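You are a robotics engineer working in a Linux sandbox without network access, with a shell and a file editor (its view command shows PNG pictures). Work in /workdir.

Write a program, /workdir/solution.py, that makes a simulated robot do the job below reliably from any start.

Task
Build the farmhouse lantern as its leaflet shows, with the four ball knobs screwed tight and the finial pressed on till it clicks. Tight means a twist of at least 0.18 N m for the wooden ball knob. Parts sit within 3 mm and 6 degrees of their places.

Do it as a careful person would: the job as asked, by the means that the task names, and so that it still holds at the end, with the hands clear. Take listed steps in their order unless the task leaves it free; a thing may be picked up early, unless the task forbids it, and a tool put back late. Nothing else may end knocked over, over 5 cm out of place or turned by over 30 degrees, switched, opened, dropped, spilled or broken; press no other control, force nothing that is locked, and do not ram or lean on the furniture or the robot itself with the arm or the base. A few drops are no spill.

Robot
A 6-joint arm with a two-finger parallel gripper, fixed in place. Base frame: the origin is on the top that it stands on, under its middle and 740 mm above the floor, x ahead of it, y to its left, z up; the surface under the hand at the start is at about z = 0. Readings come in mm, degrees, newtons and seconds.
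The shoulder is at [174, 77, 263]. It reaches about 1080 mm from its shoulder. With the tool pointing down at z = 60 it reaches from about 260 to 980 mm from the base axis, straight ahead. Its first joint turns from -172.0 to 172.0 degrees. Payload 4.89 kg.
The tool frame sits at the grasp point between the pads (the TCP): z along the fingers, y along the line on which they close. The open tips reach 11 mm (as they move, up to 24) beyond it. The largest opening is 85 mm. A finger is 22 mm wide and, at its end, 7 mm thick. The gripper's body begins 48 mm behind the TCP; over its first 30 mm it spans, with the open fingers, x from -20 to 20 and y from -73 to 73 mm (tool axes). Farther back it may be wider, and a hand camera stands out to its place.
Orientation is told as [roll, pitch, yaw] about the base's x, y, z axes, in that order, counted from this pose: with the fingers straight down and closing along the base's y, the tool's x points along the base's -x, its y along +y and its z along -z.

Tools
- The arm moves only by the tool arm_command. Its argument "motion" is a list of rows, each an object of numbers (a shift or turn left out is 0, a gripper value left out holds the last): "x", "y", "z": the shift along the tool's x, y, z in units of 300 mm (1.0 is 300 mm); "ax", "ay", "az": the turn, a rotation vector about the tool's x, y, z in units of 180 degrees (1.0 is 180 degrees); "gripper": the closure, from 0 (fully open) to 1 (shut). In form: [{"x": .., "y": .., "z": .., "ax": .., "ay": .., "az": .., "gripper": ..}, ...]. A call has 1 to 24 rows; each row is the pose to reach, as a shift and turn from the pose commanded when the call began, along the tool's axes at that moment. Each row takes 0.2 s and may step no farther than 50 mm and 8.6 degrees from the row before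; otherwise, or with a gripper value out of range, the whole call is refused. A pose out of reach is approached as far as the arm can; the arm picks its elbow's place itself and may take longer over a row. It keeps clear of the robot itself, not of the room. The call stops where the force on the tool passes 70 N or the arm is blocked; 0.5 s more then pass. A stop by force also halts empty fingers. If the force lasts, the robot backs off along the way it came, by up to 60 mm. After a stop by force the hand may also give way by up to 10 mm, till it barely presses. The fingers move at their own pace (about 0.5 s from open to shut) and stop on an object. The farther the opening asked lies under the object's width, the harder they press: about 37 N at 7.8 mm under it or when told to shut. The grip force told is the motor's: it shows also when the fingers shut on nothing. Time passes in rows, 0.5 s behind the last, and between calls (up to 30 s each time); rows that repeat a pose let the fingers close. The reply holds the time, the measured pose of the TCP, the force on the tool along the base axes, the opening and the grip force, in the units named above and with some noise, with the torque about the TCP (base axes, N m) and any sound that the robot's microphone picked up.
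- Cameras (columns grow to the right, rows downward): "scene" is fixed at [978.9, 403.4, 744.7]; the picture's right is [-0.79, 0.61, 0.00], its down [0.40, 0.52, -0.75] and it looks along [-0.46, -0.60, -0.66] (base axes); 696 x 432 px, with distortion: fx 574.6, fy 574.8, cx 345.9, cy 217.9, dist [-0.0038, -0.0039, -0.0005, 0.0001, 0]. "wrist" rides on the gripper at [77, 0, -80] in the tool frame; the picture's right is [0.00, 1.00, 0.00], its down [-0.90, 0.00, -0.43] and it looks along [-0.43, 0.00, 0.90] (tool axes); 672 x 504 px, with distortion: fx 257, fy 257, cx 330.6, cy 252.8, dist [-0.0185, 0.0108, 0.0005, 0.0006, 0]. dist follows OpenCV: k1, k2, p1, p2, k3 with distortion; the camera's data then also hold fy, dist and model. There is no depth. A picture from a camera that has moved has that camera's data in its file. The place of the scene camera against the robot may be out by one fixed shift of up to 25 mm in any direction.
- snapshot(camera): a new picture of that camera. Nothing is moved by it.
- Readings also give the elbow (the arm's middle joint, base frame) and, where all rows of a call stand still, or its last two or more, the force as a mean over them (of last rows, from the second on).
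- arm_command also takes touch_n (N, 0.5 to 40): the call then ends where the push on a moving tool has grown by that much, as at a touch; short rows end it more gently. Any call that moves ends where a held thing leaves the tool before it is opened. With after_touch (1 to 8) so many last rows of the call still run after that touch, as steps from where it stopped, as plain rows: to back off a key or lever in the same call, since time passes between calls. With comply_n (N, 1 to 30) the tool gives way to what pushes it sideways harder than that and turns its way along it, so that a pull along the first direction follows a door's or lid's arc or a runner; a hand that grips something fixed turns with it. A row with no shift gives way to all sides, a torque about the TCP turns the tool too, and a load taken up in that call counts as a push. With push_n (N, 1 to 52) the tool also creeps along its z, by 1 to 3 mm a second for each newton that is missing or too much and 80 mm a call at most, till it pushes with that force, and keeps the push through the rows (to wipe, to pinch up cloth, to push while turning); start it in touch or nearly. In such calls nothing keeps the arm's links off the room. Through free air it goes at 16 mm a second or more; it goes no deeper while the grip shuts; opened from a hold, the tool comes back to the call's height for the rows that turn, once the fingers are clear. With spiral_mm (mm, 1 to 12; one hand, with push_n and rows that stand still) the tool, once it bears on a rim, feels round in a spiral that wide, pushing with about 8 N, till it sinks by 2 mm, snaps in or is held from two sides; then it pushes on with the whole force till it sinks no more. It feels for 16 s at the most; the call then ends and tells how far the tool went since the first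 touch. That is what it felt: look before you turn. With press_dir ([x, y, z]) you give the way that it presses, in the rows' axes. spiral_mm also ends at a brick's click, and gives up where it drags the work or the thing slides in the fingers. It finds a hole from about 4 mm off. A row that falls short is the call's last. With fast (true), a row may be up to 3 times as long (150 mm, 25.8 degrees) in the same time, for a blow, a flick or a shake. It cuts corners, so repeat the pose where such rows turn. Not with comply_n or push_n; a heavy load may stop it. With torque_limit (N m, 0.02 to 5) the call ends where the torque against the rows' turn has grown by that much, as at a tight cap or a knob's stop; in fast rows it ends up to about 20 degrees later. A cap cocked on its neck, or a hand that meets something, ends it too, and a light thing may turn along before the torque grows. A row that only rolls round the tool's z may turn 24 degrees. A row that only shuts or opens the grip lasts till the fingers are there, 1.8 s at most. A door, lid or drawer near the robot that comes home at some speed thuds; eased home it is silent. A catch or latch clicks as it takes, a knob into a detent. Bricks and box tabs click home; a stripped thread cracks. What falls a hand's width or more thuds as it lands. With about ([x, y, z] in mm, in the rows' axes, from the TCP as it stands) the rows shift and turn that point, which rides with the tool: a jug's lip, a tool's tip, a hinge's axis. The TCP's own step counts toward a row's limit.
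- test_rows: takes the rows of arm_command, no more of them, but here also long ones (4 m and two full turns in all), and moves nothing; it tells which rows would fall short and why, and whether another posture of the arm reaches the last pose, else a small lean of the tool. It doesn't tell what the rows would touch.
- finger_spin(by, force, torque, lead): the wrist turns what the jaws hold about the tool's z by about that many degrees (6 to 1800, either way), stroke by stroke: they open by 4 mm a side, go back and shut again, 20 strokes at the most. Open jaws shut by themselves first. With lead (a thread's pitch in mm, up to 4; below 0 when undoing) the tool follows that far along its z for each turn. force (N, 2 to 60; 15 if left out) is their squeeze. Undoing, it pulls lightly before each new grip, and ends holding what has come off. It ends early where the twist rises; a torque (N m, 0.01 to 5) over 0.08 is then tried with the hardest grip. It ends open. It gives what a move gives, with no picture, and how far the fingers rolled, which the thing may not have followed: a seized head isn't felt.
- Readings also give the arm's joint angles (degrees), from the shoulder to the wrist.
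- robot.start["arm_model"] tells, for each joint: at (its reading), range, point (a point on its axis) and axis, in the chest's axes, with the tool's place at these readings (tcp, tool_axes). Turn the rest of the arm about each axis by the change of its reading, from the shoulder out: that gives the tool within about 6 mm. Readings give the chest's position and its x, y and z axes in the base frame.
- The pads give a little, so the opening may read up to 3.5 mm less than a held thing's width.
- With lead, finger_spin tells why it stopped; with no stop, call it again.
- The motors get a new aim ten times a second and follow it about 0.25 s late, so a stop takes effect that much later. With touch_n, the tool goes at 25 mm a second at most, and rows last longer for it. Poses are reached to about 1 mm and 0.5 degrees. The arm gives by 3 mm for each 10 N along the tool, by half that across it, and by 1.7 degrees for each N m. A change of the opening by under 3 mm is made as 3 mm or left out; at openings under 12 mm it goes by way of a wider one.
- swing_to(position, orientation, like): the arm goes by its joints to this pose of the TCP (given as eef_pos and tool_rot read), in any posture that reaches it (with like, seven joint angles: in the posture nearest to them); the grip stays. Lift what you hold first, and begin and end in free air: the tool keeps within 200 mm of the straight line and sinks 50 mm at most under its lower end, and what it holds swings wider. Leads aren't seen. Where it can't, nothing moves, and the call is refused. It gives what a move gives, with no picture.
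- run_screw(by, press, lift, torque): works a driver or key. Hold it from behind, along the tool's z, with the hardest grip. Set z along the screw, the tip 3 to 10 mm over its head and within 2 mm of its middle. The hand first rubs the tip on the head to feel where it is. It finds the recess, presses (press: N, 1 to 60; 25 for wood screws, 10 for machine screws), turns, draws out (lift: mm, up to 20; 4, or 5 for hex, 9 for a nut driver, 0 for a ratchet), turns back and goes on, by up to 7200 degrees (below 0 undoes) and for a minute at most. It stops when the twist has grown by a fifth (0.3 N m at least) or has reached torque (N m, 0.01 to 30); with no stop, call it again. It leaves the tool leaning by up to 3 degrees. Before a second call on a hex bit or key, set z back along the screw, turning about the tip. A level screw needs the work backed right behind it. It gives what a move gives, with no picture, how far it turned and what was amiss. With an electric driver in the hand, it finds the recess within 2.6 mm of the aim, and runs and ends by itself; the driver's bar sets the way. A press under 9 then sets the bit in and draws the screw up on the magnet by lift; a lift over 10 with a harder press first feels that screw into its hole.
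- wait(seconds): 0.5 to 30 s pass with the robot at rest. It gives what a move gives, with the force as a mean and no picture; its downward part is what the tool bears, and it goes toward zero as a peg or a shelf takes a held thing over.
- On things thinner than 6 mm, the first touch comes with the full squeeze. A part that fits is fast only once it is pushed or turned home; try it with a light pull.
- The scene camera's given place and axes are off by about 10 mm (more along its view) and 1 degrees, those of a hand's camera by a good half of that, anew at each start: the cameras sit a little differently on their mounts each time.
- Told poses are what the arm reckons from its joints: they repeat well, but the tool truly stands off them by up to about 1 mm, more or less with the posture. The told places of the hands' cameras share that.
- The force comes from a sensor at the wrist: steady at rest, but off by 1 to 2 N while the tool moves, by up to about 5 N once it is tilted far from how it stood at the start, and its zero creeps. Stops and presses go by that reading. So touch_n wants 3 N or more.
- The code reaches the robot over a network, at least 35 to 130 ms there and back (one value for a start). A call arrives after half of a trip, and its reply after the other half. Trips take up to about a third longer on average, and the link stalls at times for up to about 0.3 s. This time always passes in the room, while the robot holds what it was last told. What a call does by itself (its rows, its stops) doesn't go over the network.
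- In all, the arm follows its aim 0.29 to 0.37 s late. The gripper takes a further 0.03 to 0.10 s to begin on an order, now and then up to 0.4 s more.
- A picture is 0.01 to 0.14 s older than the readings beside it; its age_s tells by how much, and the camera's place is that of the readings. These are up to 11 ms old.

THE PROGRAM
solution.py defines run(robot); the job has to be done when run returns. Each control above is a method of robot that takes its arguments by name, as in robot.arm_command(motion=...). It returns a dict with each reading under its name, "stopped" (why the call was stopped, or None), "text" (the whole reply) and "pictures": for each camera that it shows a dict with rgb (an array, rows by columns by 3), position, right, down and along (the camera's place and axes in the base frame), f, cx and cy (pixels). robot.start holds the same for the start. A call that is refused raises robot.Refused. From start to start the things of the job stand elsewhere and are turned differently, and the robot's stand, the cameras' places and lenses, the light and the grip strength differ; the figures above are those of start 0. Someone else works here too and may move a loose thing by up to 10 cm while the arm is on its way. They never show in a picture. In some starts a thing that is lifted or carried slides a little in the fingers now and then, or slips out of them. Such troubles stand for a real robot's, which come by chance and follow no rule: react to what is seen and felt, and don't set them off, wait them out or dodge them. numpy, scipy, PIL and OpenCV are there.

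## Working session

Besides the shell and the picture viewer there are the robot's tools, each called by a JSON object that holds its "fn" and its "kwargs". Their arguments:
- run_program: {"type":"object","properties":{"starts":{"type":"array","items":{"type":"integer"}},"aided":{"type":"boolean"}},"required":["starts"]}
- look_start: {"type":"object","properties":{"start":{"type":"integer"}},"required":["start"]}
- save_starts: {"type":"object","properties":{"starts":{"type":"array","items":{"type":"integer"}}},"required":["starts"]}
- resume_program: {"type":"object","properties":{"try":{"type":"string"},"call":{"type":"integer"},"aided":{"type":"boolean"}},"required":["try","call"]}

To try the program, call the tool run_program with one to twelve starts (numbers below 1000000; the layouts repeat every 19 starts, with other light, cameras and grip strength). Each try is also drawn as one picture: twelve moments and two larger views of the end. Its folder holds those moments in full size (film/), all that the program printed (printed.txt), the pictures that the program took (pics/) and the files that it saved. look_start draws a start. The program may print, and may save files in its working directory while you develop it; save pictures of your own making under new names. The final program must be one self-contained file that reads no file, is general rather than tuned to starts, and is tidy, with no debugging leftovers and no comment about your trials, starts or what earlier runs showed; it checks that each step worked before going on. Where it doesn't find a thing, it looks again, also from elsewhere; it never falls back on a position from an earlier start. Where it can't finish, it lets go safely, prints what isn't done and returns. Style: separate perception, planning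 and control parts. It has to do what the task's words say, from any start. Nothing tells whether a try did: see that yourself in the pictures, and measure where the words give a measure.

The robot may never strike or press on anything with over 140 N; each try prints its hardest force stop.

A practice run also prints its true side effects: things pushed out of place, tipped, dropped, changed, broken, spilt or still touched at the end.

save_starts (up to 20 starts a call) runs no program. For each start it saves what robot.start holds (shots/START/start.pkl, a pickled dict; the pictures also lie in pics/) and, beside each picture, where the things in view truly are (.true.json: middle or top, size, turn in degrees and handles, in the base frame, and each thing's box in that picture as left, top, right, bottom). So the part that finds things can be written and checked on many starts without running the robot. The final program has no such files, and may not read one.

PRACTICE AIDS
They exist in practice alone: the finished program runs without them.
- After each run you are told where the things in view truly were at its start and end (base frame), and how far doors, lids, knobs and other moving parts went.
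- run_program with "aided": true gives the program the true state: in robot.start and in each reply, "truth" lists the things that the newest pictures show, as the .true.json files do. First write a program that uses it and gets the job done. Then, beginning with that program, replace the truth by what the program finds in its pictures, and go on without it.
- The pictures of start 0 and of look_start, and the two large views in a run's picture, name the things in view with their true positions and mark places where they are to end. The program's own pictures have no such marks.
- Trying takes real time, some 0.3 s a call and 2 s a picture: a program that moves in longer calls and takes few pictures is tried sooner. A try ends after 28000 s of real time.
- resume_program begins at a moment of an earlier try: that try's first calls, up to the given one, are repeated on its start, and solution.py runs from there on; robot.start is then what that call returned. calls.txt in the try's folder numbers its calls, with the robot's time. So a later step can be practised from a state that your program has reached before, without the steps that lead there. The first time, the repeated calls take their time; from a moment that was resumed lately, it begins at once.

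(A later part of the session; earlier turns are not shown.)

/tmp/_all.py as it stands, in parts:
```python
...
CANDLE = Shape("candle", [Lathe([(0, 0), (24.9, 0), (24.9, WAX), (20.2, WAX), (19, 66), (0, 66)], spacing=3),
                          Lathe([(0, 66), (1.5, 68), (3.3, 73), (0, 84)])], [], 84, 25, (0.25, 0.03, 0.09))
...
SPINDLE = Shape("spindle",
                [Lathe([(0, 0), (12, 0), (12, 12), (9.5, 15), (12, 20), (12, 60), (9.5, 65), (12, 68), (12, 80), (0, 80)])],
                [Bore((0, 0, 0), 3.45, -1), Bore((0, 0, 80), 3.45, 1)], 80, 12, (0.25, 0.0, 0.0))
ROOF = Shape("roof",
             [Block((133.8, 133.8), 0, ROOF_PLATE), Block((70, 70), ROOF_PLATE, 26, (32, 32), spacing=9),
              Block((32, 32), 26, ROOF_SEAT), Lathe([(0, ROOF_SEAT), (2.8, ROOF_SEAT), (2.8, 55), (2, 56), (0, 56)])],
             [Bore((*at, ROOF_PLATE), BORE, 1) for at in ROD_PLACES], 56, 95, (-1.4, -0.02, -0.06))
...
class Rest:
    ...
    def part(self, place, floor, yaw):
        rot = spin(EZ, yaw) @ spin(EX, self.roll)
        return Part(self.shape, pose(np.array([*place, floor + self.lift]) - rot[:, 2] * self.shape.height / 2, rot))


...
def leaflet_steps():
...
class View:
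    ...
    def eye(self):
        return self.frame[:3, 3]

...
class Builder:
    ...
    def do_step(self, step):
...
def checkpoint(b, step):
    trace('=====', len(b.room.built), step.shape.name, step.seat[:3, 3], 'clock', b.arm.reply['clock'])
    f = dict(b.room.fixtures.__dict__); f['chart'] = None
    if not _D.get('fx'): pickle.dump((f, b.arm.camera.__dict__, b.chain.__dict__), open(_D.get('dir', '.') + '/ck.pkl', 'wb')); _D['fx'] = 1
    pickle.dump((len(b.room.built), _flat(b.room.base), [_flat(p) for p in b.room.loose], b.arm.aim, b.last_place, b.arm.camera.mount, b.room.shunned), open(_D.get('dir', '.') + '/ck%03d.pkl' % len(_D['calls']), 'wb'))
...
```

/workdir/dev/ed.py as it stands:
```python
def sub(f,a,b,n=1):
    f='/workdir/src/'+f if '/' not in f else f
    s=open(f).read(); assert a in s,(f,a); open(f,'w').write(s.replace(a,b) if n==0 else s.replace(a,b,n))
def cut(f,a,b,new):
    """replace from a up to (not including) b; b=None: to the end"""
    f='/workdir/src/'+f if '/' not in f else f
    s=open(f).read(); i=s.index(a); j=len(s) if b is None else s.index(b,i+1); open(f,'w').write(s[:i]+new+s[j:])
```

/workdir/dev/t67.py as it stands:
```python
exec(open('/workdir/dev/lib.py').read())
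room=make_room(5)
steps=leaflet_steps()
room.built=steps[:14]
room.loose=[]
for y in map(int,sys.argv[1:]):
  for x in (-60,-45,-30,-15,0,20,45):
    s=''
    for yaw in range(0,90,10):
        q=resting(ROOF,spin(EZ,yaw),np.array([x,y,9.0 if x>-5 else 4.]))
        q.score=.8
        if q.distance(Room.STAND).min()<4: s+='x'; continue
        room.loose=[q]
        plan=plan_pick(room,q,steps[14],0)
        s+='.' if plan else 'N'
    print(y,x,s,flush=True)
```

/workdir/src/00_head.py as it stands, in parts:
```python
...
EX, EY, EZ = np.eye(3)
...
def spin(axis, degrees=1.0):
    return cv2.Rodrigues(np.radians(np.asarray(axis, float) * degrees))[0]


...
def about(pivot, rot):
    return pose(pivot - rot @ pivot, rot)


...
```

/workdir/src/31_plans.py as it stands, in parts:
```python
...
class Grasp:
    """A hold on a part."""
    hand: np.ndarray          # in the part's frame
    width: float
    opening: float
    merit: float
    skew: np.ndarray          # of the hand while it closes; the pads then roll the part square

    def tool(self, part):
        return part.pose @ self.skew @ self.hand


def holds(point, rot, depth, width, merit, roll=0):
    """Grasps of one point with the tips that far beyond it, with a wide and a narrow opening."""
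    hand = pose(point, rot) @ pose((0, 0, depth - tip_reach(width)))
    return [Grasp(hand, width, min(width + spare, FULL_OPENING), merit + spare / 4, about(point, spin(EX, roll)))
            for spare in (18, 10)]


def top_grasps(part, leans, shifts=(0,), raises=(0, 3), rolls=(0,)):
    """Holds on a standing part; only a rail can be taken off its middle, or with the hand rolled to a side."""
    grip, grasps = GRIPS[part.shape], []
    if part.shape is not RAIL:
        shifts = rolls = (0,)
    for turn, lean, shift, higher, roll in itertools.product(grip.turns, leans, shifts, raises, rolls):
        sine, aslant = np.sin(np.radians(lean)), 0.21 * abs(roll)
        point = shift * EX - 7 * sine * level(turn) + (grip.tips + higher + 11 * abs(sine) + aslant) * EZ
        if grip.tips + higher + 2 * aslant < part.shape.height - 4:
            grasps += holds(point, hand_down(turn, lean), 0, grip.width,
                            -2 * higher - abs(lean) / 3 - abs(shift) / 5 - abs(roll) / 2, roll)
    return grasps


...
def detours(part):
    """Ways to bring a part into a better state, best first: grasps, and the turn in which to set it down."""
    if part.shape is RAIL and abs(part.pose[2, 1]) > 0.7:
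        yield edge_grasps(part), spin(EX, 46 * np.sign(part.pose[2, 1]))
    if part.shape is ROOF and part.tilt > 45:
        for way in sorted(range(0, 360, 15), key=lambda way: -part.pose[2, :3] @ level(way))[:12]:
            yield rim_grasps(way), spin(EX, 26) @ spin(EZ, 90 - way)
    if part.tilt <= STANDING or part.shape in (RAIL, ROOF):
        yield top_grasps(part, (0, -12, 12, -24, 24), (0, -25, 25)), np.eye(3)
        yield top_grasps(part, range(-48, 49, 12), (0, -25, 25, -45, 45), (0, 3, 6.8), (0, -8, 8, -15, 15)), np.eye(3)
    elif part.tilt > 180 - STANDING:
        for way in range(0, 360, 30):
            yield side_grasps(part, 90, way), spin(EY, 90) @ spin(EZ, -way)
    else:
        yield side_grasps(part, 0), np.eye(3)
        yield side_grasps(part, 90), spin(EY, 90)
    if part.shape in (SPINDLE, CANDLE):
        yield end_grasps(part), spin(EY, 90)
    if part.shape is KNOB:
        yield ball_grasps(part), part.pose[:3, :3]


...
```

```bash
cd /workdir && cat > /tmp/e.py <<'EOF'
exec(open('dev/ed.py').read())
sub('31_plans.py', "    skew: np.ndarray          # of the hand while it closes; the pads then roll the part square",
 "    skew: np.ndarray          # of the hand while it closes; the pads then turn the part square")
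sub('31_plans.py', '''def holds(point, rot, depth, width, merit, roll=0):''', '''def holds(point, rot, depth, width, merit, skew=(0, 0, 0)):''')
sub('31_plans.py', '''about(point, spin(EX, roll)))''', '''about(point, spin(np.array(skew))))''')
sub('31_plans.py', '''def top_grasps(part, leans, shifts=(0,), raises=(0, 3), rolls=(0,)):
    """Holds on a standing part; only a rail can be taken off its middle, or with the hand rolled to a side."""''',
'''def top_grasps(part, leans, shifts=(0,), raises=(0, 3), rolls=(0,), twist=0):
    """Holds on a standing part; only a rail can be taken off its middle, or with the hand rolled to a side."""''')
sub('31_plans.py', '''- abs(roll) / 2, roll)''', '''- abs(roll) / 2, (roll, 0, twist))''')
sub('31_plans.py', '''    if part.shape in (SPINDLE, CANDLE):
        yield end_grasps''', '''    for twist in (9, -9, 17, -17) if part.shape is ROOF else ():
        yield top_grasps(part, range(-48, 49, 12), twist=twist), np.eye(3)
    if part.shape in (SPINDLE, CANDLE):
        yield end_grasps''')
EOF
python /tmp/e.py; grep -n "def spin" -A6 src/00_head.py; export OMP_NUM_THREADS=1 OPENBLAS_NUM_THREADS=1; time (python dev/t67.py -330 -350 > /tmp/a.txt & python dev/t67.py -420 -450 > /tmp/b.txt; wait); paste /tmp/a.txt /tmp/b.txt;
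```

```text
51:def spin(axis, degrees=1.0):
52-    return cv2.Rodrigues(np.radians(np.asarray(axis, float) * degrees))[0]
53-
54-
55-def turn_of(rot):
56-    return Rotation.from_matrix(rot[:3, :3]).as_rotvec(degrees=True)
57-
-330 -60 .........	-420 -60 .........
-330 -45 .........	-420 -45 .........
-330 -30 .........	-420 -30 .........
-330 -15 .........	-420 -15 .........
-330 0 .........	-420 0 .........
-330 20 .........	-420 20 .........
-330 45 .........	-420 45 .........
-350 -60 .........	-450 -60 .........
-350 -45 .........	-450 -45 .........
-350 -30 .........	-450 -30 .........
-350 -15 .........	-450 -15 .........
-350 0 .........	-450 0 .........
-350 20 .........	-450 20 .........
-350 45 .........	-450 45 .........
real	3m59.947s
user	5m32.268s
sys	0m1.230s
```

```bash
cd /workdir && sed -i 's/about(point, spin(np.array(skew))))/about(point, spin(skew)))/' src/31_plans.py && ls runs/030_start100 | grep ck | tr '\n' ' '; cat dev/build.py; grep -n "def resume" -A14 dev/debug.py
```

```text
ck.pkl ck029.pkl ck055.pkl ck079.pkl ck105.pkl ck129.pkl ck153.pkl ck177.pkl ck201.pkl ck226.pkl ck250.pkl ck274.pkl ck300.pkl ck326.pkl ck350.pkl ck396.pkl ck438.pkl ck469.pkl ck500.pkl ck533.pkl ck564.pkl import glob,sys,re
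src=''.join(open(f).read() for f in sorted(glob.glob('/workdir/src/*.py')))
if 'final' in sys.argv: src=''.join(l for l in src.splitlines(True) if not l.rstrip().endswith('#D'))
else: src+=open('/workdir/dev/debug.py').read()+''.join(open(f).read() if f.endswith('.py') else 'RESUME = (%r, %d)\n'%('/workdir/runs/'+f.split(':')[0],int(f.split(':')[1])) for f in sys.argv[1:])
compile(src,'solution.py','exec'); open('/workdir/solution.py','w').write(src); print(len(src.splitlines()),'lines')
40:def resume(b):
41-    if RESUME: load_state(*RESUME, b); _D['calls'] += [None] * RESUME[1]
42-class _Rec:
43-    def __init__(s, robot): s.robot, s.start, s.Refused = robot, robot.start, robot.Refused
44-    def __getattr__(s, name):
45-        def call(**k):
46-            r = getattr(s.robot, name)(**k); c = dict(r)
47-            c['pictures'] = {n: {**p, 'rgb': cv2.imencode('.png', p['rgb'])[1]} for n, p in r.get('pictures', {}).items()}
48-            _D['calls'].append((name, k, c)); return r
49-        return call
50-_run = run
51-def run(robot):
52-    if RESUME: robot.start = {**pickle.load(open('/workdir/shots/0/start.pkl', 'rb')), **{k: v for k, v in robot.start.items() if k != 'pictures'}}
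53-    try: _run(_Rec(robot))
54-    except Exception: trace(traceback.format_exc()); print(traceback.format_exc()[-600:])
```

```bash
cd /workdir && cat > dev/p_twist.py <<'EOF'

def _bld(self):
    self.chain.limits[3, 1] = 215
    for step in leaflet_steps()[len(self.room.built):15]:
        checkpoint(self, step); self.do_step(step)
Builder.build = _bld
EOF
python dev/build.py 030_start100:396 dev/p_twist.py
```

```text
2413 lines
```

{"fn": "resume_program", "kwargs": {"try": "030_start100", "call": 396, "aided": true}}

```text
start 100: the program ran to its end; ended at 624 s after 43 calls; force stops 0; side effects: none; picture: runs/043_start100/film.png
truly, at the start (base frame, mm): slate lantern base middle [430.0, -255.0, 98.0], turned -180.0 degrees; candle cup middle [686.0, -432.0, 20.0], turned -88.0 degrees; flameless candle middle [407.0, -425.0, 51.0], turned 149.0 degrees; lantern rail middle [262.0, -117.0, 13.0], turned 18.0 degrees; lantern rail middle [593.0, -52.0, 7.0], turned -85.0 degrees; lantern rail middle [245.0, -227.0, 16.0], turned -179.0 degrees; lantern rail middle [713.0, -49.0, 7.0], turned 36.0 degrees; white spindle middle [291.0, -401.0, 49.0], turned 5.0 degrees; white spindle middle [528.0, -402.0, 49.0], turned 164.0 degrees; white spindle middle [226.0, -330.0, 49.0], turned -55.0 degrees; white spindle middle [589.0, -460.0, 49.0], turned 86.0 degrees; lantern rail middle [245.0, -284.0, 16.0], turned -180.0 degrees; lantern rail middle [615.0, -284.0, 16.0], turned 176.0 degrees; lantern rail middle [170.0, -388.0, 16.0], turned -87.0 degrees; lantern rail middle [615.0, -341.0, 16.0], turned 175.0 degrees; lantern roof middle [-12.0, -360.0, 36.0], turned 113.0 degrees
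truly, at the end (base frame, mm): slate lantern base middle [430.0, -255.0, 98.0], turned -180.0 degrees; candle cup middle [430.0, -255.0, 42.0], turned -88.0 degrees; flameless candle middle [431.0, -255.0, 85.0], turned 119.0 degrees; lantern rail middle [430.0, -306.0, 160.0], turned 0.0 degrees; lantern rail middle [381.0, -256.0, 52.0], turned -90.0 degrees; lantern rail middle [430.0, -205.0, 160.0], turned -180.0 degrees; lantern rail middle [480.0, -255.0, 146.0], turned 90.0 degrees; white spindle middle [379.0, -204.0, 99.0], turned 8.0 degrees; white spindle middle [481.0, -205.0, 99.0], turned -54.0 degrees; white spindle middle [480.0, -305.0, 99.0], turned 86.0 degrees; lantern rail middle [430.0, -205.0, 38.0], turned -180.0 degrees; lantern rail middle [480.0, -255.0, 52.0], turned -90.0 degrees; lantern rail middle [430.0, -305.0, 38.0], turned 180.0 degrees; lantern roof middle [430.0, -255.0, 195.0], turned 90.0 degrees; wooden ball knob middle [782.0, -199.0, 24.0], turned 158.0 degrees; wooden ball knob middle [834.0, -158.0, 24.0], turned 89.0 degrees
The lantern is built.
```

```bash
cd /workdir && cut -c1-260 runs/043_start100/log.txt | sed -n 1,32p
```

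```text
[396] ===== 14 roof [  0.   0. 158.] clock 566.8
[398] rows 14 85.3 {} [  27.5 -400.7  177. ] err [ 0.29 -1.38 -2.03  0.05 -0.37  0.01] F [1.0, -2.0, -0.4] op 85.2 None 
[401] rows 6 85.3 {} [  81.5 -361.6  158.4] err [ 0.09 -0.17 -0.16 -0.22 -0.    0.14] F [1.5, -4.2, 1.2] op 85.2 None 
[402] examine roof [ -11.  -361.4   34.8] tilt 5.3 hd 23.2 sc 0.78 -> roof [ -10.7 -360.1   35.5] tilt 5.3 hd 23.3 sc 0.80 2
[402] plan roof [ -10.7 -360.1   35.5] tilt 5.3 hd 23.3 sc 0.80 merit -2 lean 46 roof [ 228.5 -371.5   37. ] tilt 0.0 hd 30.0 sc 0.00
[404] rows 17 50 {} [  17.8 -414.   110.2] err [ 0.13  0.01 -0.48  0.23 -0.12  0.38] F [0.9, -3.2, 0.6] op 50.4 None 
[405] pregrasp roof [ -10.7 -360.1   35.5] tilt 5.3 hd 23.3 sc 0.80 -> roof [ -10.4 -360.    35.7] tilt 5.3 hd 23.2 sc 0.78
[406] rows 3 None {} [   6.6 -392.2   85.7] err [ 0.38 -0.11 -0.39  0.16 -0.1  -0.05] F [0.8, -3.3, 0.6] op 50.4 None 
[407] rows 5 None {'touch_n': 5} [  -5.3 -370.7   61.2] err [ 0.09 -0.55 -0.21  0.16 -0.1  -0.05] F [0.8, -3.4, 0.3] op 50.4 None 
[408] rows 2 0 {} [  -5.3 -370.8   61.2] err [ 0.07 -0.51 -0.16  0.08 -0.05 -0.02] F [1.2, -3.1, 0.1] op 32.0 None 
[409] gripped 0.76 32.0 [ 0.43  0.1  -0.03]
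[410] rows 5 None {} [  -5.6 -370.4   86.5] err [-0.23 -0.11  0.14  0.04  0.01  0.05] F [0.8, -3.2, -1.6] op 32.0 None 
[412] rows 13 None {} [ 235.7 -382.9   91.3] err [ 0.66 -0.07 -0.62 -0.27  0.07 -0.08] F [1.1, -3.6, -0.4] op 32.0 None 
[413] rows 7 None {'touch_n': 4} [ 234.4 -382.3   61.7] err [-0.64  0.53  3.78 -0.15  0.07 -0.15] F [1.1, -3.4, 0.6] op 32.0 stopped in row 7: the force on the tool changed by as much as was asked; the commanded pose now lies on the row's line, as far along as
[413] down [-0.64  0.53 -0.22]
[414] rows 2 42.0 {} [ 234.4 -382.4   61.5] err [ 0.  -0.1 -0.2 -0.  -0.   0.1] F [0.8, -3.5, 0.8] op 42.4 None 
[415] rows 5 None {} [ 260.9 -427.5  108.6] err [ 0.55 -0.21 -0.03 -0.   -0.    0.1 ] F [0.5, -3.3, 0.4] op 42.4 None 
[417] rows 11 85.3 {} [ 228.4 -371.4  190.7] err [-0.1   0.1   0.03 -0.02 -0.36 -0.05] F [0.1, -0.3, -0.2] op 84.8 None 
[420] rows 9 85.3 {} [ 228.3 -464.   161.1] err [-0.2  -0.41  0.35 -0.06 -0.11 -0.09] F [-0.6, -1.6, -0.1] op 84.8 None 
[421] examine roof [ 228.5 -371.5   37. ] tilt 0.0 hd 30.0 sc 1.00 -> roof [ 228.3 -371.4   37.2] tilt 0.3 hd 30.3 sc 0.71 2
[421] plan roof [ 228.3 -371.4   37.2] tilt 0.3 hd 30.3 sc 0.71 merit 14 lean 0 None
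[423] rows 9 50 {} [ 228.1 -371.1  132. ] err [-0.51 -0.15  0.02  0.24  0.23  0.04] F [-0.4, -0.8, -0.2] op 50.0 None 
[424] pregrasp roof [ 228.3 -371.4   37.2] tilt 0.3 hd 30.3 sc 0.71 -> roof [ 228.1 -371.1   37.3] tilt 0.2 hd 30.3 sc 0.74
[425] rows 3 None {} [ 227.9 -371.    96.7] err [-0.36  0.01 -0.39 -0.08 -0.23  0.03] F [0.2, -1.0, 0.3] op 50.0 None 
[426] rows 5 None {'touch_n': 5} [ 228.2 -371.6   62.2] err [ 0.02 -0.54  0.11 -0.08 -0.23  0.03] F [0.1, -0.2, 0.4] op 50.0 None 
[427] rows 2 0 {} [ 228.1 -371.6   62.4] err [-0.08 -0.4   0.28 -0.07  0.33  0.01] F [0.0, -0.3, 0.0] op 32.0 None 
[428] gripped 0.67 32.0 [-0.08  0.67  0.14]
[429] rows 5 None {} [ 227.7 -371.3   87.3] err [-0.48 -0.1   0.18 -0.02  0.25  0.01] F [0.1, -0.6, -1.9] op 32.0 None 
[431] rows 12 None {} [ 431.1 -293.9  262.1] err [ 0.39  0.07  0.13 -0.02  0.05  0.3 ] F [-0.5, -0.3, -1.2] op 32.0 None 
[432] rows 3 None {} [ 431.  -294.   261.7] err [ 0.29 -0.03 -0.27 -0.02  0.15 -0.2 ] F [-0.4, -0.5, -1.0] op 32.0 None 
[433] sight held 0.74 [ 0.24  0.65 53.34] [-0.17  0.65  0.21] [-0.23 -0.09 -0.01] base 0.65 [ 0.02 -0.85 -0.07] [ 0.01  0.01 -0.02]
[434] rows 4 None {} [ 430.  -254.6  244.7] err [-0.25  0.24 -0.22 -0.13 -0.09 -0.16] F [0.0, -0.9, -1.0] op 32.0 None 
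```

```bash
cd /workdir && cat >> dev/p_twist.py <<'EOF'
_det = detours
def detours(part):
    yield from list(_det(part))[4:]
EOF
python dev/build.py 030_start100:396 dev/p_twist.py
```

```text
2416 lines
```

{"fn": "resume_program", "kwargs": {"try": "030_start100", "call": 396, "aided": true}}

```text
start 100: the program ran to its end; ended at 620 s after 43 calls; force stops 0; side effects: none; picture: runs/044_start100/film.png
truly, at the start (base frame, mm): slate lantern base middle [430.0, -255.0, 98.0], turned -180.0 degrees; candle cup middle [686.0, -432.0, 20.0], turned -88.0 degrees; flameless candle middle [407.0, -425.0, 51.0], turned 149.0 degrees; lantern rail middle [262.0, -117.0, 13.0], turned 18.0 degrees; lantern rail middle [593.0, -52.0, 7.0], turned -85.0 degrees; lantern rail middle [245.0, -227.0, 16.0], turned -179.0 degrees; lantern rail middle [713.0, -49.0, 7.0], turned 36.0 degrees; white spindle middle [291.0, -401.0, 49.0], turned 5.0 degrees; white spindle middle [528.0, -402.0, 49.0], turned 164.0 degrees; white spindle middle [226.0, -330.0, 49.0], turned -55.0 degrees; white spindle middle [589.0, -460.0, 49.0], turned 86.0 degrees; lantern rail middle [245.0, -284.0, 16.0], turned -180.0 degrees; lantern rail middle [615.0, -284.0, 16.0], turned 176.0 degrees; lantern rail middle [170.0, -388.0, 16.0], turned -87.0 degrees; lantern rail middle [615.0, -341.0, 16.0], turned 175.0 degrees; lantern roof middle [-12.0, -360.0, 36.0], turned 113.0 degrees
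truly, at the end (base frame, mm): slate lantern base middle [430.0, -255.0, 98.0], turned -180.0 degrees; candle cup middle [430.0, -255.0, 42.0], turned -88.0 degrees; flameless candle middle [431.0, -255.0, 85.0], turned 119.0 degrees; lantern rail middle [430.0, -305.0, 160.0], turned 0.0 degrees; lantern rail middle [381.0, -256.0, 52.0], turned -90.0 degrees; lantern rail middle [429.0, -205.0, 160.0], turned -180.0 degrees; lantern rail middle [480.0, -255.0, 146.0], turned 90.0 degrees; white spindle middle [379.0, -204.0, 99.0], turned 8.0 degrees; white spindle middle [481.0, -205.0, 99.0], turned -54.0 degrees; white spindle middle [480.0, -305.0, 99.0], turned 86.0 degrees; lantern rail middle [430.0, -205.0, 38.0], turned -180.0 degrees; lantern rail middle [480.0, -255.0, 52.0], turned -90.0 degrees; lantern rail middle [430.0, -305.0, 38.0], turned 180.0 degrees; lantern roof middle [430.0, -255.0, 195.0], turned 90.0 degrees; wooden ball knob middle [782.0, -199.0, 24.0], turned 158.0 degrees; wooden ball knob middle [834.0, -158.0, 24.0], turned 89.0 degrees
The lantern is built.
```

```bash
cd /workdir && cut -c1-200 runs/044_start100/log.txt | sed -n 5,22p; export OMP_NUM_THREADS=1 OPENBLAS_NUM_THREADS=1; (python dev/t43.py 56 106 > /tmp/s1.txt 2>&1 &  python dev/t43.py 106 156 > /tmp/s2.txt 2>&1 & )
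```

```text
[402] plan roof [ -10.8 -360.2   35.6] tilt 5.3 hd 23.3 sc 0.80 merit 2 lean 34 roof [ 228.5 -371.5   37. ] tilt 0.0 hd 30.0 sc 0.00
[404] rows 13 50 {} [  15.7 -398.4  121.8] err [ 0.27 -0.22 -0.16 -0.18 -0.12  0.07] F [1.2, -2.3, -0.1] op 50.4 None 
[405] pregrasp roof [ -10.8 -360.2   35.6] tilt 5.3 hd 23.3 sc 0.80 -> roof [ -10.5 -360.1   35.9] tilt 5.3 hd 23.2 sc 0.79
[406] rows 3 None {} [   4.9 -382.4   92.8] err [-0.05  0.05  0.02  0.32  0.02  0.07] F [0.3, -3.3, 0.5] op 50.4 None 
[407] rows 5 None {'touch_n': 5} [  -5.4 -366.9   63.4] err [ 0.23 -0.02  0.13  0.32  0.02  0.07] F [1.2, -2.6, 0.8] op 50.4 None 
[408] rows 2 0 {} [  -5.4 -366.9   63.2] err [ 0.17 -0.01 -0.11 -0.17 -0.07  0.04] F [0.8, -2.6, 0.8] op 32.0 None 
[409] gripped 0.77 32.0 [2.9  0.3  1.88]
[410] rows 5 None {} [  -5.9 -367.    87.9] err [-0.33 -0.11 -0.41 -0.1  -0.    0.04] F [0.7, -2.6, -1.7] op 32.0 None 
[412] rows 13 None {} [ 233.5 -380.9   92.6] err [-0.14 -0.5  -1.04 -0.16  0.28  0.04] F [1.1, -2.5, -0.6] op 32.0 None 
[413] rows 7 None {'touch_n': 4} [ 233.4 -380.2   63.9] err [-0.24  0.2   4.26 -0.   -0.    0.1 ] F [0.7, -2.5, -0.7] op 32.0 stopped in row 7: the force on the tool changed by as much as was asked; t
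[413] down [-0.24  0.2   0.26]
[414] rows 2 42.0 {} [ 233.4 -380.2   63.9] err [ 0.  0.  0.  0.  0. -0.] F [0.8, -2.5, 0.3] op 42.4 None 
[415] rows 5 None {} [ 254.4 -416.   120.7] err [ 0.37 -0.2   0.17  0.    0.   -0.  ] F [0.5, -2.6, 0.3] op 42.4 None 
[417] rows 7 85.3 {} [ 229.3 -371.2  189.9] err [ 0.8   0.3  -0.77 -0.01  0.22 -0.1 ] F [-0.2, -0.8, -0.2] op 84.8 None 
[420] rows 9 85.3 {} [ 228.8 -463.4  161. ] err [ 0.3   0.19  0.25 -0.06 -0.02 -0.11] F [-0.4, -1.1, 0.0] op 84.8 None 
[421] examine roof [ 228.5 -371.5   37. ] tilt 0.0 hd 30.0 sc 1.00 -> roof [ 227.2 -368.8   37. ] tilt 0.3 hd 30.3 sc 0.73 2
[421] plan roof [ 227.2 -368.8   37. ] tilt 0.3 hd 30.3 sc 0.73 merit 14 lean 0 None
[423] rows 9 50 {} [ 227.5 -368.8  132.4] err [-0.12 -0.33  0.61 -0.    0.1   0.04] F [0.1, -1.2, 0.2] op 50.0 None 
```

```bash
cd /workdir && cat src/00_head.py src/10_shapes.py src/11_solids.py
```

```text
"""Builds the farmhouse lantern as its leaflet shows.

The file has five parts: geometry, the kit's shapes, perception, planning and control; the job itself comes last.
Lengths are in mm, angles in degrees, forces in newtons.
"""
import contextlib
import copy
import functools
import itertools
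import re
from dataclasses import dataclass, replace

import cv2
import numpy as np
from numpy.linalg import inv
from scipy import ndimage
from scipy.optimize import least_squares
from scipy.spatial import ConvexHull, cKDTree
from scipy.spatial.transform import Rotation


class Trouble(Exception):
    """A step did not go as planned."""


class Slipped(Trouble):
    """The held part has left the fingers."""


class Blocked(Trouble):
    """The arm did not get to its goal."""


class OutOfReach(Trouble):
    """The robot can't take a planned pose; it has not moved."""


# ======================================================================================================================
# Geometry: poses are 4 x 4 matrices
# ======================================================================================================================

EX, EY, EZ = np.eye(3)
FINGERS_DOWN = np.diag([-1.0, 1.0, -1.0])


def unit(v):
    v = np.asarray(v, float)
    return v / np.maximum(np.linalg.norm(v, axis=-1, keepdims=True), 1e-9)


def spin(axis, degrees=1.0):
    return cv2.Rodrigues(np.radians(np.asarray(axis, float) * degrees))[0]


def turn_of(rot):
    return Rotation.from_matrix(rot[:3, :3]).as_rotvec(degrees=True)


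def pose(place=(0, 0, 0), rot=None):
    out = np.eye(4)
    out[:3, 3] = place
    if rot is not None:
        out[:3, :3] = rot
    return out


def about(pivot, rot):
    return pose(pivot - rot @ pivot, rot)


def apply(frame, points):
    return np.asarray(points, float) @ frame[:3, :3].T + frame[:3, 3]


def shifted(frame, by):
    return pose(frame[:3, 3] + by, frame[:3, :3])


def nudged(frame, step):
    """The frame shifted by step[:3] and turned about its origin by step[3:]."""
    return pose(frame[:3, 3] + step[:3], spin(step[3:]) @ frame[:3, :3])


def angle_between(a, b):
    return float(np.degrees(np.arccos(np.clip(unit(a) @ unit(b), -1, 1))))


def align(a, b):
    """The least rotation that takes direction a to direction b."""
    axis = np.cross(a, b)
    if np.linalg.norm(axis) < 1e-9:
        axis = np.cross(a, EX if abs(unit(a)[0]) < 0.9 else EY)
    return spin(unit(axis), angle_between(a, b))


def heading(v):
    return float(np.degrees(np.arctan2(v[1], v[0])))


def level(degrees):
    return spin(EZ, degrees)[:, 0]


def wrap(degrees):
    return (degrees + 180.0) % 360.0 - 180.0


def hand_down(yaw, lean=0.0):
    """The hand's attitude with the camera looking towards yaw; a positive lean points the fingers back from there."""
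    return spin(EZ, yaw) @ spin(EY, lean) @ FINGERS_DOWN


def hand_yaw(frame):
    return heading(frame[:3, 1]) - 90.0


def box_corners(low, high):
    return np.array(list(itertools.product(*zip(low, high))), float)


# ======================================================================================================================
# Shapes of the hand and of the kit
# ======================================================================================================================

CAMERA_PLACE = (77.0, 0.0, -80.0)
FULL_OPENING = 85.3


def tip_reach(opening):
    """How far the finger tips stand out beyond the TCP."""
    return np.sqrt(57.0 ** 2 - (opening / 2 - 4.5) ** 2) - 32.0


def finger_blocks(opening):
    """Corner points of convex blocks that hold the fingers and the palm, in the tool's frame."""
    inner, tip = opening / 2, tip_reach(opening)
    knuckle = np.interp(opening, [0, 25, 85], [-68, -72, -95])
    outlines = [(11.5, [(inner, tip), (inner + 8, tip), (inner + 12, tip - 8), (inner + 13, tip - 39), (inner, tip - 39)]),
                (15.0, [(inner, tip - 38), (inner + 14, tip - 37), (inner + 33, tip - 47), (inner + 30, tip - 58),
                        (inner, tip - 58)]),
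                (20.0, [(inner, tip - 55), (inner + 14, tip - 50), (20, -90), (5, -85)]),
                (15.0, [(inner + 16, tip - 50), (inner + 33, tip - 47), (71, knuckle), (50, knuckle)])]
    blocks = [np.array([(x, side * y, z) for y, z in outline for x in (-half, half)])
              for half, outline in outlines for side in (-1, 1)]
    blocks.append(np.vstack([box_corners((-16, -20, -48), (16, 20, -56)), box_corners((-21, -42, -75), (21, 42, -95))]))
    return blocks


@functools.lru_cache(maxsize=None)
def hand_hulls(opening):
    """The whole hand as convex hulls: their corners, and the planes of each."""
    body = [(39 * np.cos(angle), 39 * np.sin(angle), z) for angle in np.radians(range(0, 360, 30)) for z in (-95, -170)]
    blocks = finger_blocks(opening) + [np.array(body), box_corners((-57, -19, -131), (-30, 19, -82)),
                                       np.vstack([box_corners((63, -23, -121), (100, 23, -82)),
                                                  box_corners((30, -23, -135), (38, 23, -120))])]
    return np.vstack(blocks), [np.unique(ConvexHull(block).equations.round(4), axis=0) for block in blocks]


class Lathe:
    """A turned solid about an upright axis; its profile (radius, height) runs from the foot's middle to the top's."""

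    def __init__(self, profile, at=(0.0, 0.0), spacing=2.0):
        self.profile = np.array(profile, float)
        self.at = np.array([*at, 0.0])
        self.spacing = spacing
        self.runs = np.diff(self.profile, axis=0)
        self.normals = unit(self.runs)[:, ::-1] * (1, -1)

    def distance(self, points):
        local = points - self.at
        flat = np.stack([np.hypot(local[..., 0], local[..., 1]), local[..., 2]], -1)[..., None, :] - self.profile[:-1]
        share = np.clip((flat * self.runs).sum(-1) / (self.runs ** 2).sum(-1), 0, 1)
        gap = np.linalg.norm(flat - share[..., None] * self.runs, axis=-1).min(-1)
        rise = flat[..., 1] / np.where(self.runs[:, 1] == 0, 1e-9, self.runs[:, 1])
        crossings = ((rise >= 0) & (rise < 1) & (flat[..., 0] < rise * self.runs[:, 0])).sum(-1)
        return np.where(crossings % 2 == 1, -gap, gap)

    def surface(self, spacing):
        rings = [start + run * share for start, run in zip(self.profile, self.runs)
                 for share in np.arange(0, 1, spacing / np.linalg.norm(run))]
        return self.at + [(radius * np.cos(angle), radius * np.sin(angle), height) for radius, height in rings
                          for angle in np.linspace(0, 2 * np.pi, int(6.3 * radius / spacing) + 2)[1:]]

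    def edges(self, eye):
        """Points and tangents of the outline and the sharp rims, as seen from the eye."""
        eye = eye - self.at
        reach, bearing = np.hypot(*eye[:2]), np.arctan2(eye[1], eye[0])
        points, tangents = [], []
        for start, run, normal in zip(self.profile, self.runs, self.normals):
            cosine = (start[0] - normal[1] / normal[0] * (eye[2] - start[1])) / reach if abs(normal[0]) > 0.1 else 2.0
            if abs(cosine) < 0.98:
                count = int(np.clip(np.linalg.norm(run) / self.spacing, 1, 30))
                line = start + run * ((np.arange(count) + 0.5) / count)[:, None]
                for angle in bearing + np.arccos(cosine) * np.array([-1, 1]):
                    plane = np.array([[np.cos(angle), np.sin(angle), 0], EZ])
                    points.append(line @ plane)
                    tangents.append(np.tile(unit(run) @ plane, (count, 1)))
        for (radius, height), below, above in zip(self.profile[1:], self.normals, self.normals[1:]):
            if below[0] * above[1] - below[1] * above[0] <= 0 or radius < 1:
                continue
            angles = np.linspace(0, 2 * np.pi, int(np.clip(6.3 * radius / self.spacing, 12, 48)), endpoint=False)
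            out = np.c_[np.cos(angles), np.sin(angles), 0 * angles]
            facing = [n[0] * (out @ eye - radius) + n[1] * (eye[2] - height) > 0 for n in (below, above)]
            shown = facing[0] | facing[1] if below @ above < 0.4 else facing[0] ^ facing[1]
            points.append((radius * out + height * EZ)[shown])
            tangents.append(np.cross(EZ, out)[shown])
        return np.vstack(points) + self.at, np.vstack(tangents)


class Block:
    """A box, or a box that narrows upwards."""

    def __init__(self, foot, low, high, top=None, spacing=4.0):
        signs = np.array([(1, 1), (-1, 1), (-1, -1), (1, -1)]) / 2
        self.corners = np.vstack([np.c_[signs * foot, [low] * 4], np.c_[signs * (top or foot), [high] * 4]])
        faces = [(3, 2, 1, 0), (4, 5, 6, 7)] + [(k, (k + 1) % 4, 4 + (k + 1) % 4, 4 + k) for k in range(4)]
        self.faces = corners = self.corners[np.array(faces)]
        self.normals = unit(np.cross(corners[:, 1] - corners[:, 0], corners[:, 2] - corners[:, 1]))
        self.offsets = (self.normals * corners[:, 0]).sum(1)
        points, tangents, sides = [], [], []
        for (i, first), (j, second) in itertools.combinations(enumerate(faces), 2):
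            shared = sorted(set(first) & set(second))
            if len(shared) == 2:
                a, b = self.corners[shared]
                count = max(int(np.linalg.norm(b - a) / spacing), 1)
                points += list(a + (b - a) * ((np.arange(count) + 0.5) / count)[:, None])
                tangents += [unit(b - a)] * count
                sides += [(i, j)] * count
        self.points, self.tangents, self.sides = np.array(points), np.array(tangents), np.array(sides)

    def distance(self, points):
        beyond = points @ self.normals.T - self.offsets
        return np.linalg.norm(np.maximum(beyond, 0), axis=-1) + np.minimum(beyond.max(-1), 0)

    def surface(self, spacing):
        def count(a, b):
            return int(np.linalg.norm(b - a) / spacing) + 2

        return np.vstack([np.linspace(*np.linspace((a, d), (b, c), count(a, b), axis=1), count(a, d)).reshape(-1, 3)
                          for a, b, c, d in self.faces])

    def edges(self, eye):
        shown = (self.normals @ eye > self.offsets)[self.sides].any(1)
        return self.points[shown], self.tangents[shown]


class Bore:
    """The mouth of a hole in a level face that looks up (+1) or down (-1)."""

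    def __init__(self, place, radius, facing):
        angles = np.linspace(0, 2 * np.pi, 20, endpoint=False)
        out = np.c_[np.cos(angles), np.sin(angles), 0 * angles]
        self.place, self.facing = np.array(place, float), facing
        self.points, self.tangents = self.place + radius * out, np.cross(EZ, out)

    def edges(self, eye):
        count = len(self.points) if unit(eye - self.place)[2] * self.facing > 0.25 else 0
        return self.points[:count], self.tangents[:count]


def likeness(tones, tone):
    return np.nan_to_num(np.exp(-0.5 * (((tones - tone) / (0.35, 0.07, 0.07)) ** 2).sum(-1)))


@dataclass(eq=False)
class Shape:
    name: str
    solids: list
    bores: list
    height: float
    radius: float
    tone: tuple               # as View.tones gives it
    contrast: float = 0.04    # an edge of this strength counts half

    def surface(self):
        return np.vstack([solid.surface(4.0) for solid in self.solids])

    def resembles(self, tones):
        return likeness(tones, self.tone)

    def distance(self, points):
        return np.min([solid.distance(points) for solid in self.solids], axis=0)

    def edges(self, eye):
        points, tangents = zip(*(piece.edges(eye) for piece in self.solids + self.bores))
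        return np.vstack(points), np.vstack(tangents)


class Assembly(Shape):
    """Parts that are joined, taken as one shape."""

    def __init__(self, parts):
        self.surface = np.vstack([part.surface for part in parts])
        super().__init__("assembly", parts, [], self.surface[:, 2].max(), parts[0].shape.radius, parts[0].shape.tone)

    def resembles(self, tones):
        return 1.0

    def distance(self, points):
        return np.min([part.distance(points, 1.0) for part in self.solids], axis=0)

    def edges(self, eye):
        return tuple(array[::1 + len(self.solids) // 5] for array in super().edges(eye))


@dataclass(eq=False)
class Part:
    """A shape at a pose; the shape's origin is the middle of its foot."""
    shape: Shape
    pose: np.ndarray
    score: float = 0.0

    @property
    def axis(self):
        return self.pose[:3, 2]

    @property
    def middle(self):
        return self.at(self.shape.height / 2)

    @property
    def tilt(self):
        return angle_between(self.axis, EZ)

    @property
    def surface(self):
        return apply(self.pose, self.shape.surface)

    def at(self, height, x=0.0, y=0.0):
        return apply(self.pose, (x, y, height))

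    def edges(self, eye):
        points, tangents = self.shape.edges(apply(inv(self.pose), eye))
        return apply(self.pose, points), tangents @ self.pose[:3, :3].T

    def moved(self, frame):
        return Part(self.shape, frame @ self.pose, self.score)

    def turned(self, rot, pivot):
        return self.moved(about(pivot, rot))

    def distance(self, points, exact=40.0):
        """Distance from the part's surface; beyond the exact range it may be told too small."""
        local = apply(inv(self.pose), points)
        out = np.maximum(np.hypot(local[..., 0], local[..., 1]) - self.shape.radius,
                         np.maximum(-local[..., 2], local[..., 2] - self.shape.height))
        near = out < exact
        if near.any():
            out[near] = self.shape.distance(local[near])
        return out


def resting(shape, rot, place):
    """A part so turned, with its middle over a place and its lowest point at the place's height."""
    frame = pose(-rot[:, 2] * shape.height / 2 * (1, 1, 0), rot)
    return Part(shape, shifted(frame, place - apply(frame, shape.surface)[:, 2].min() * EZ))
```

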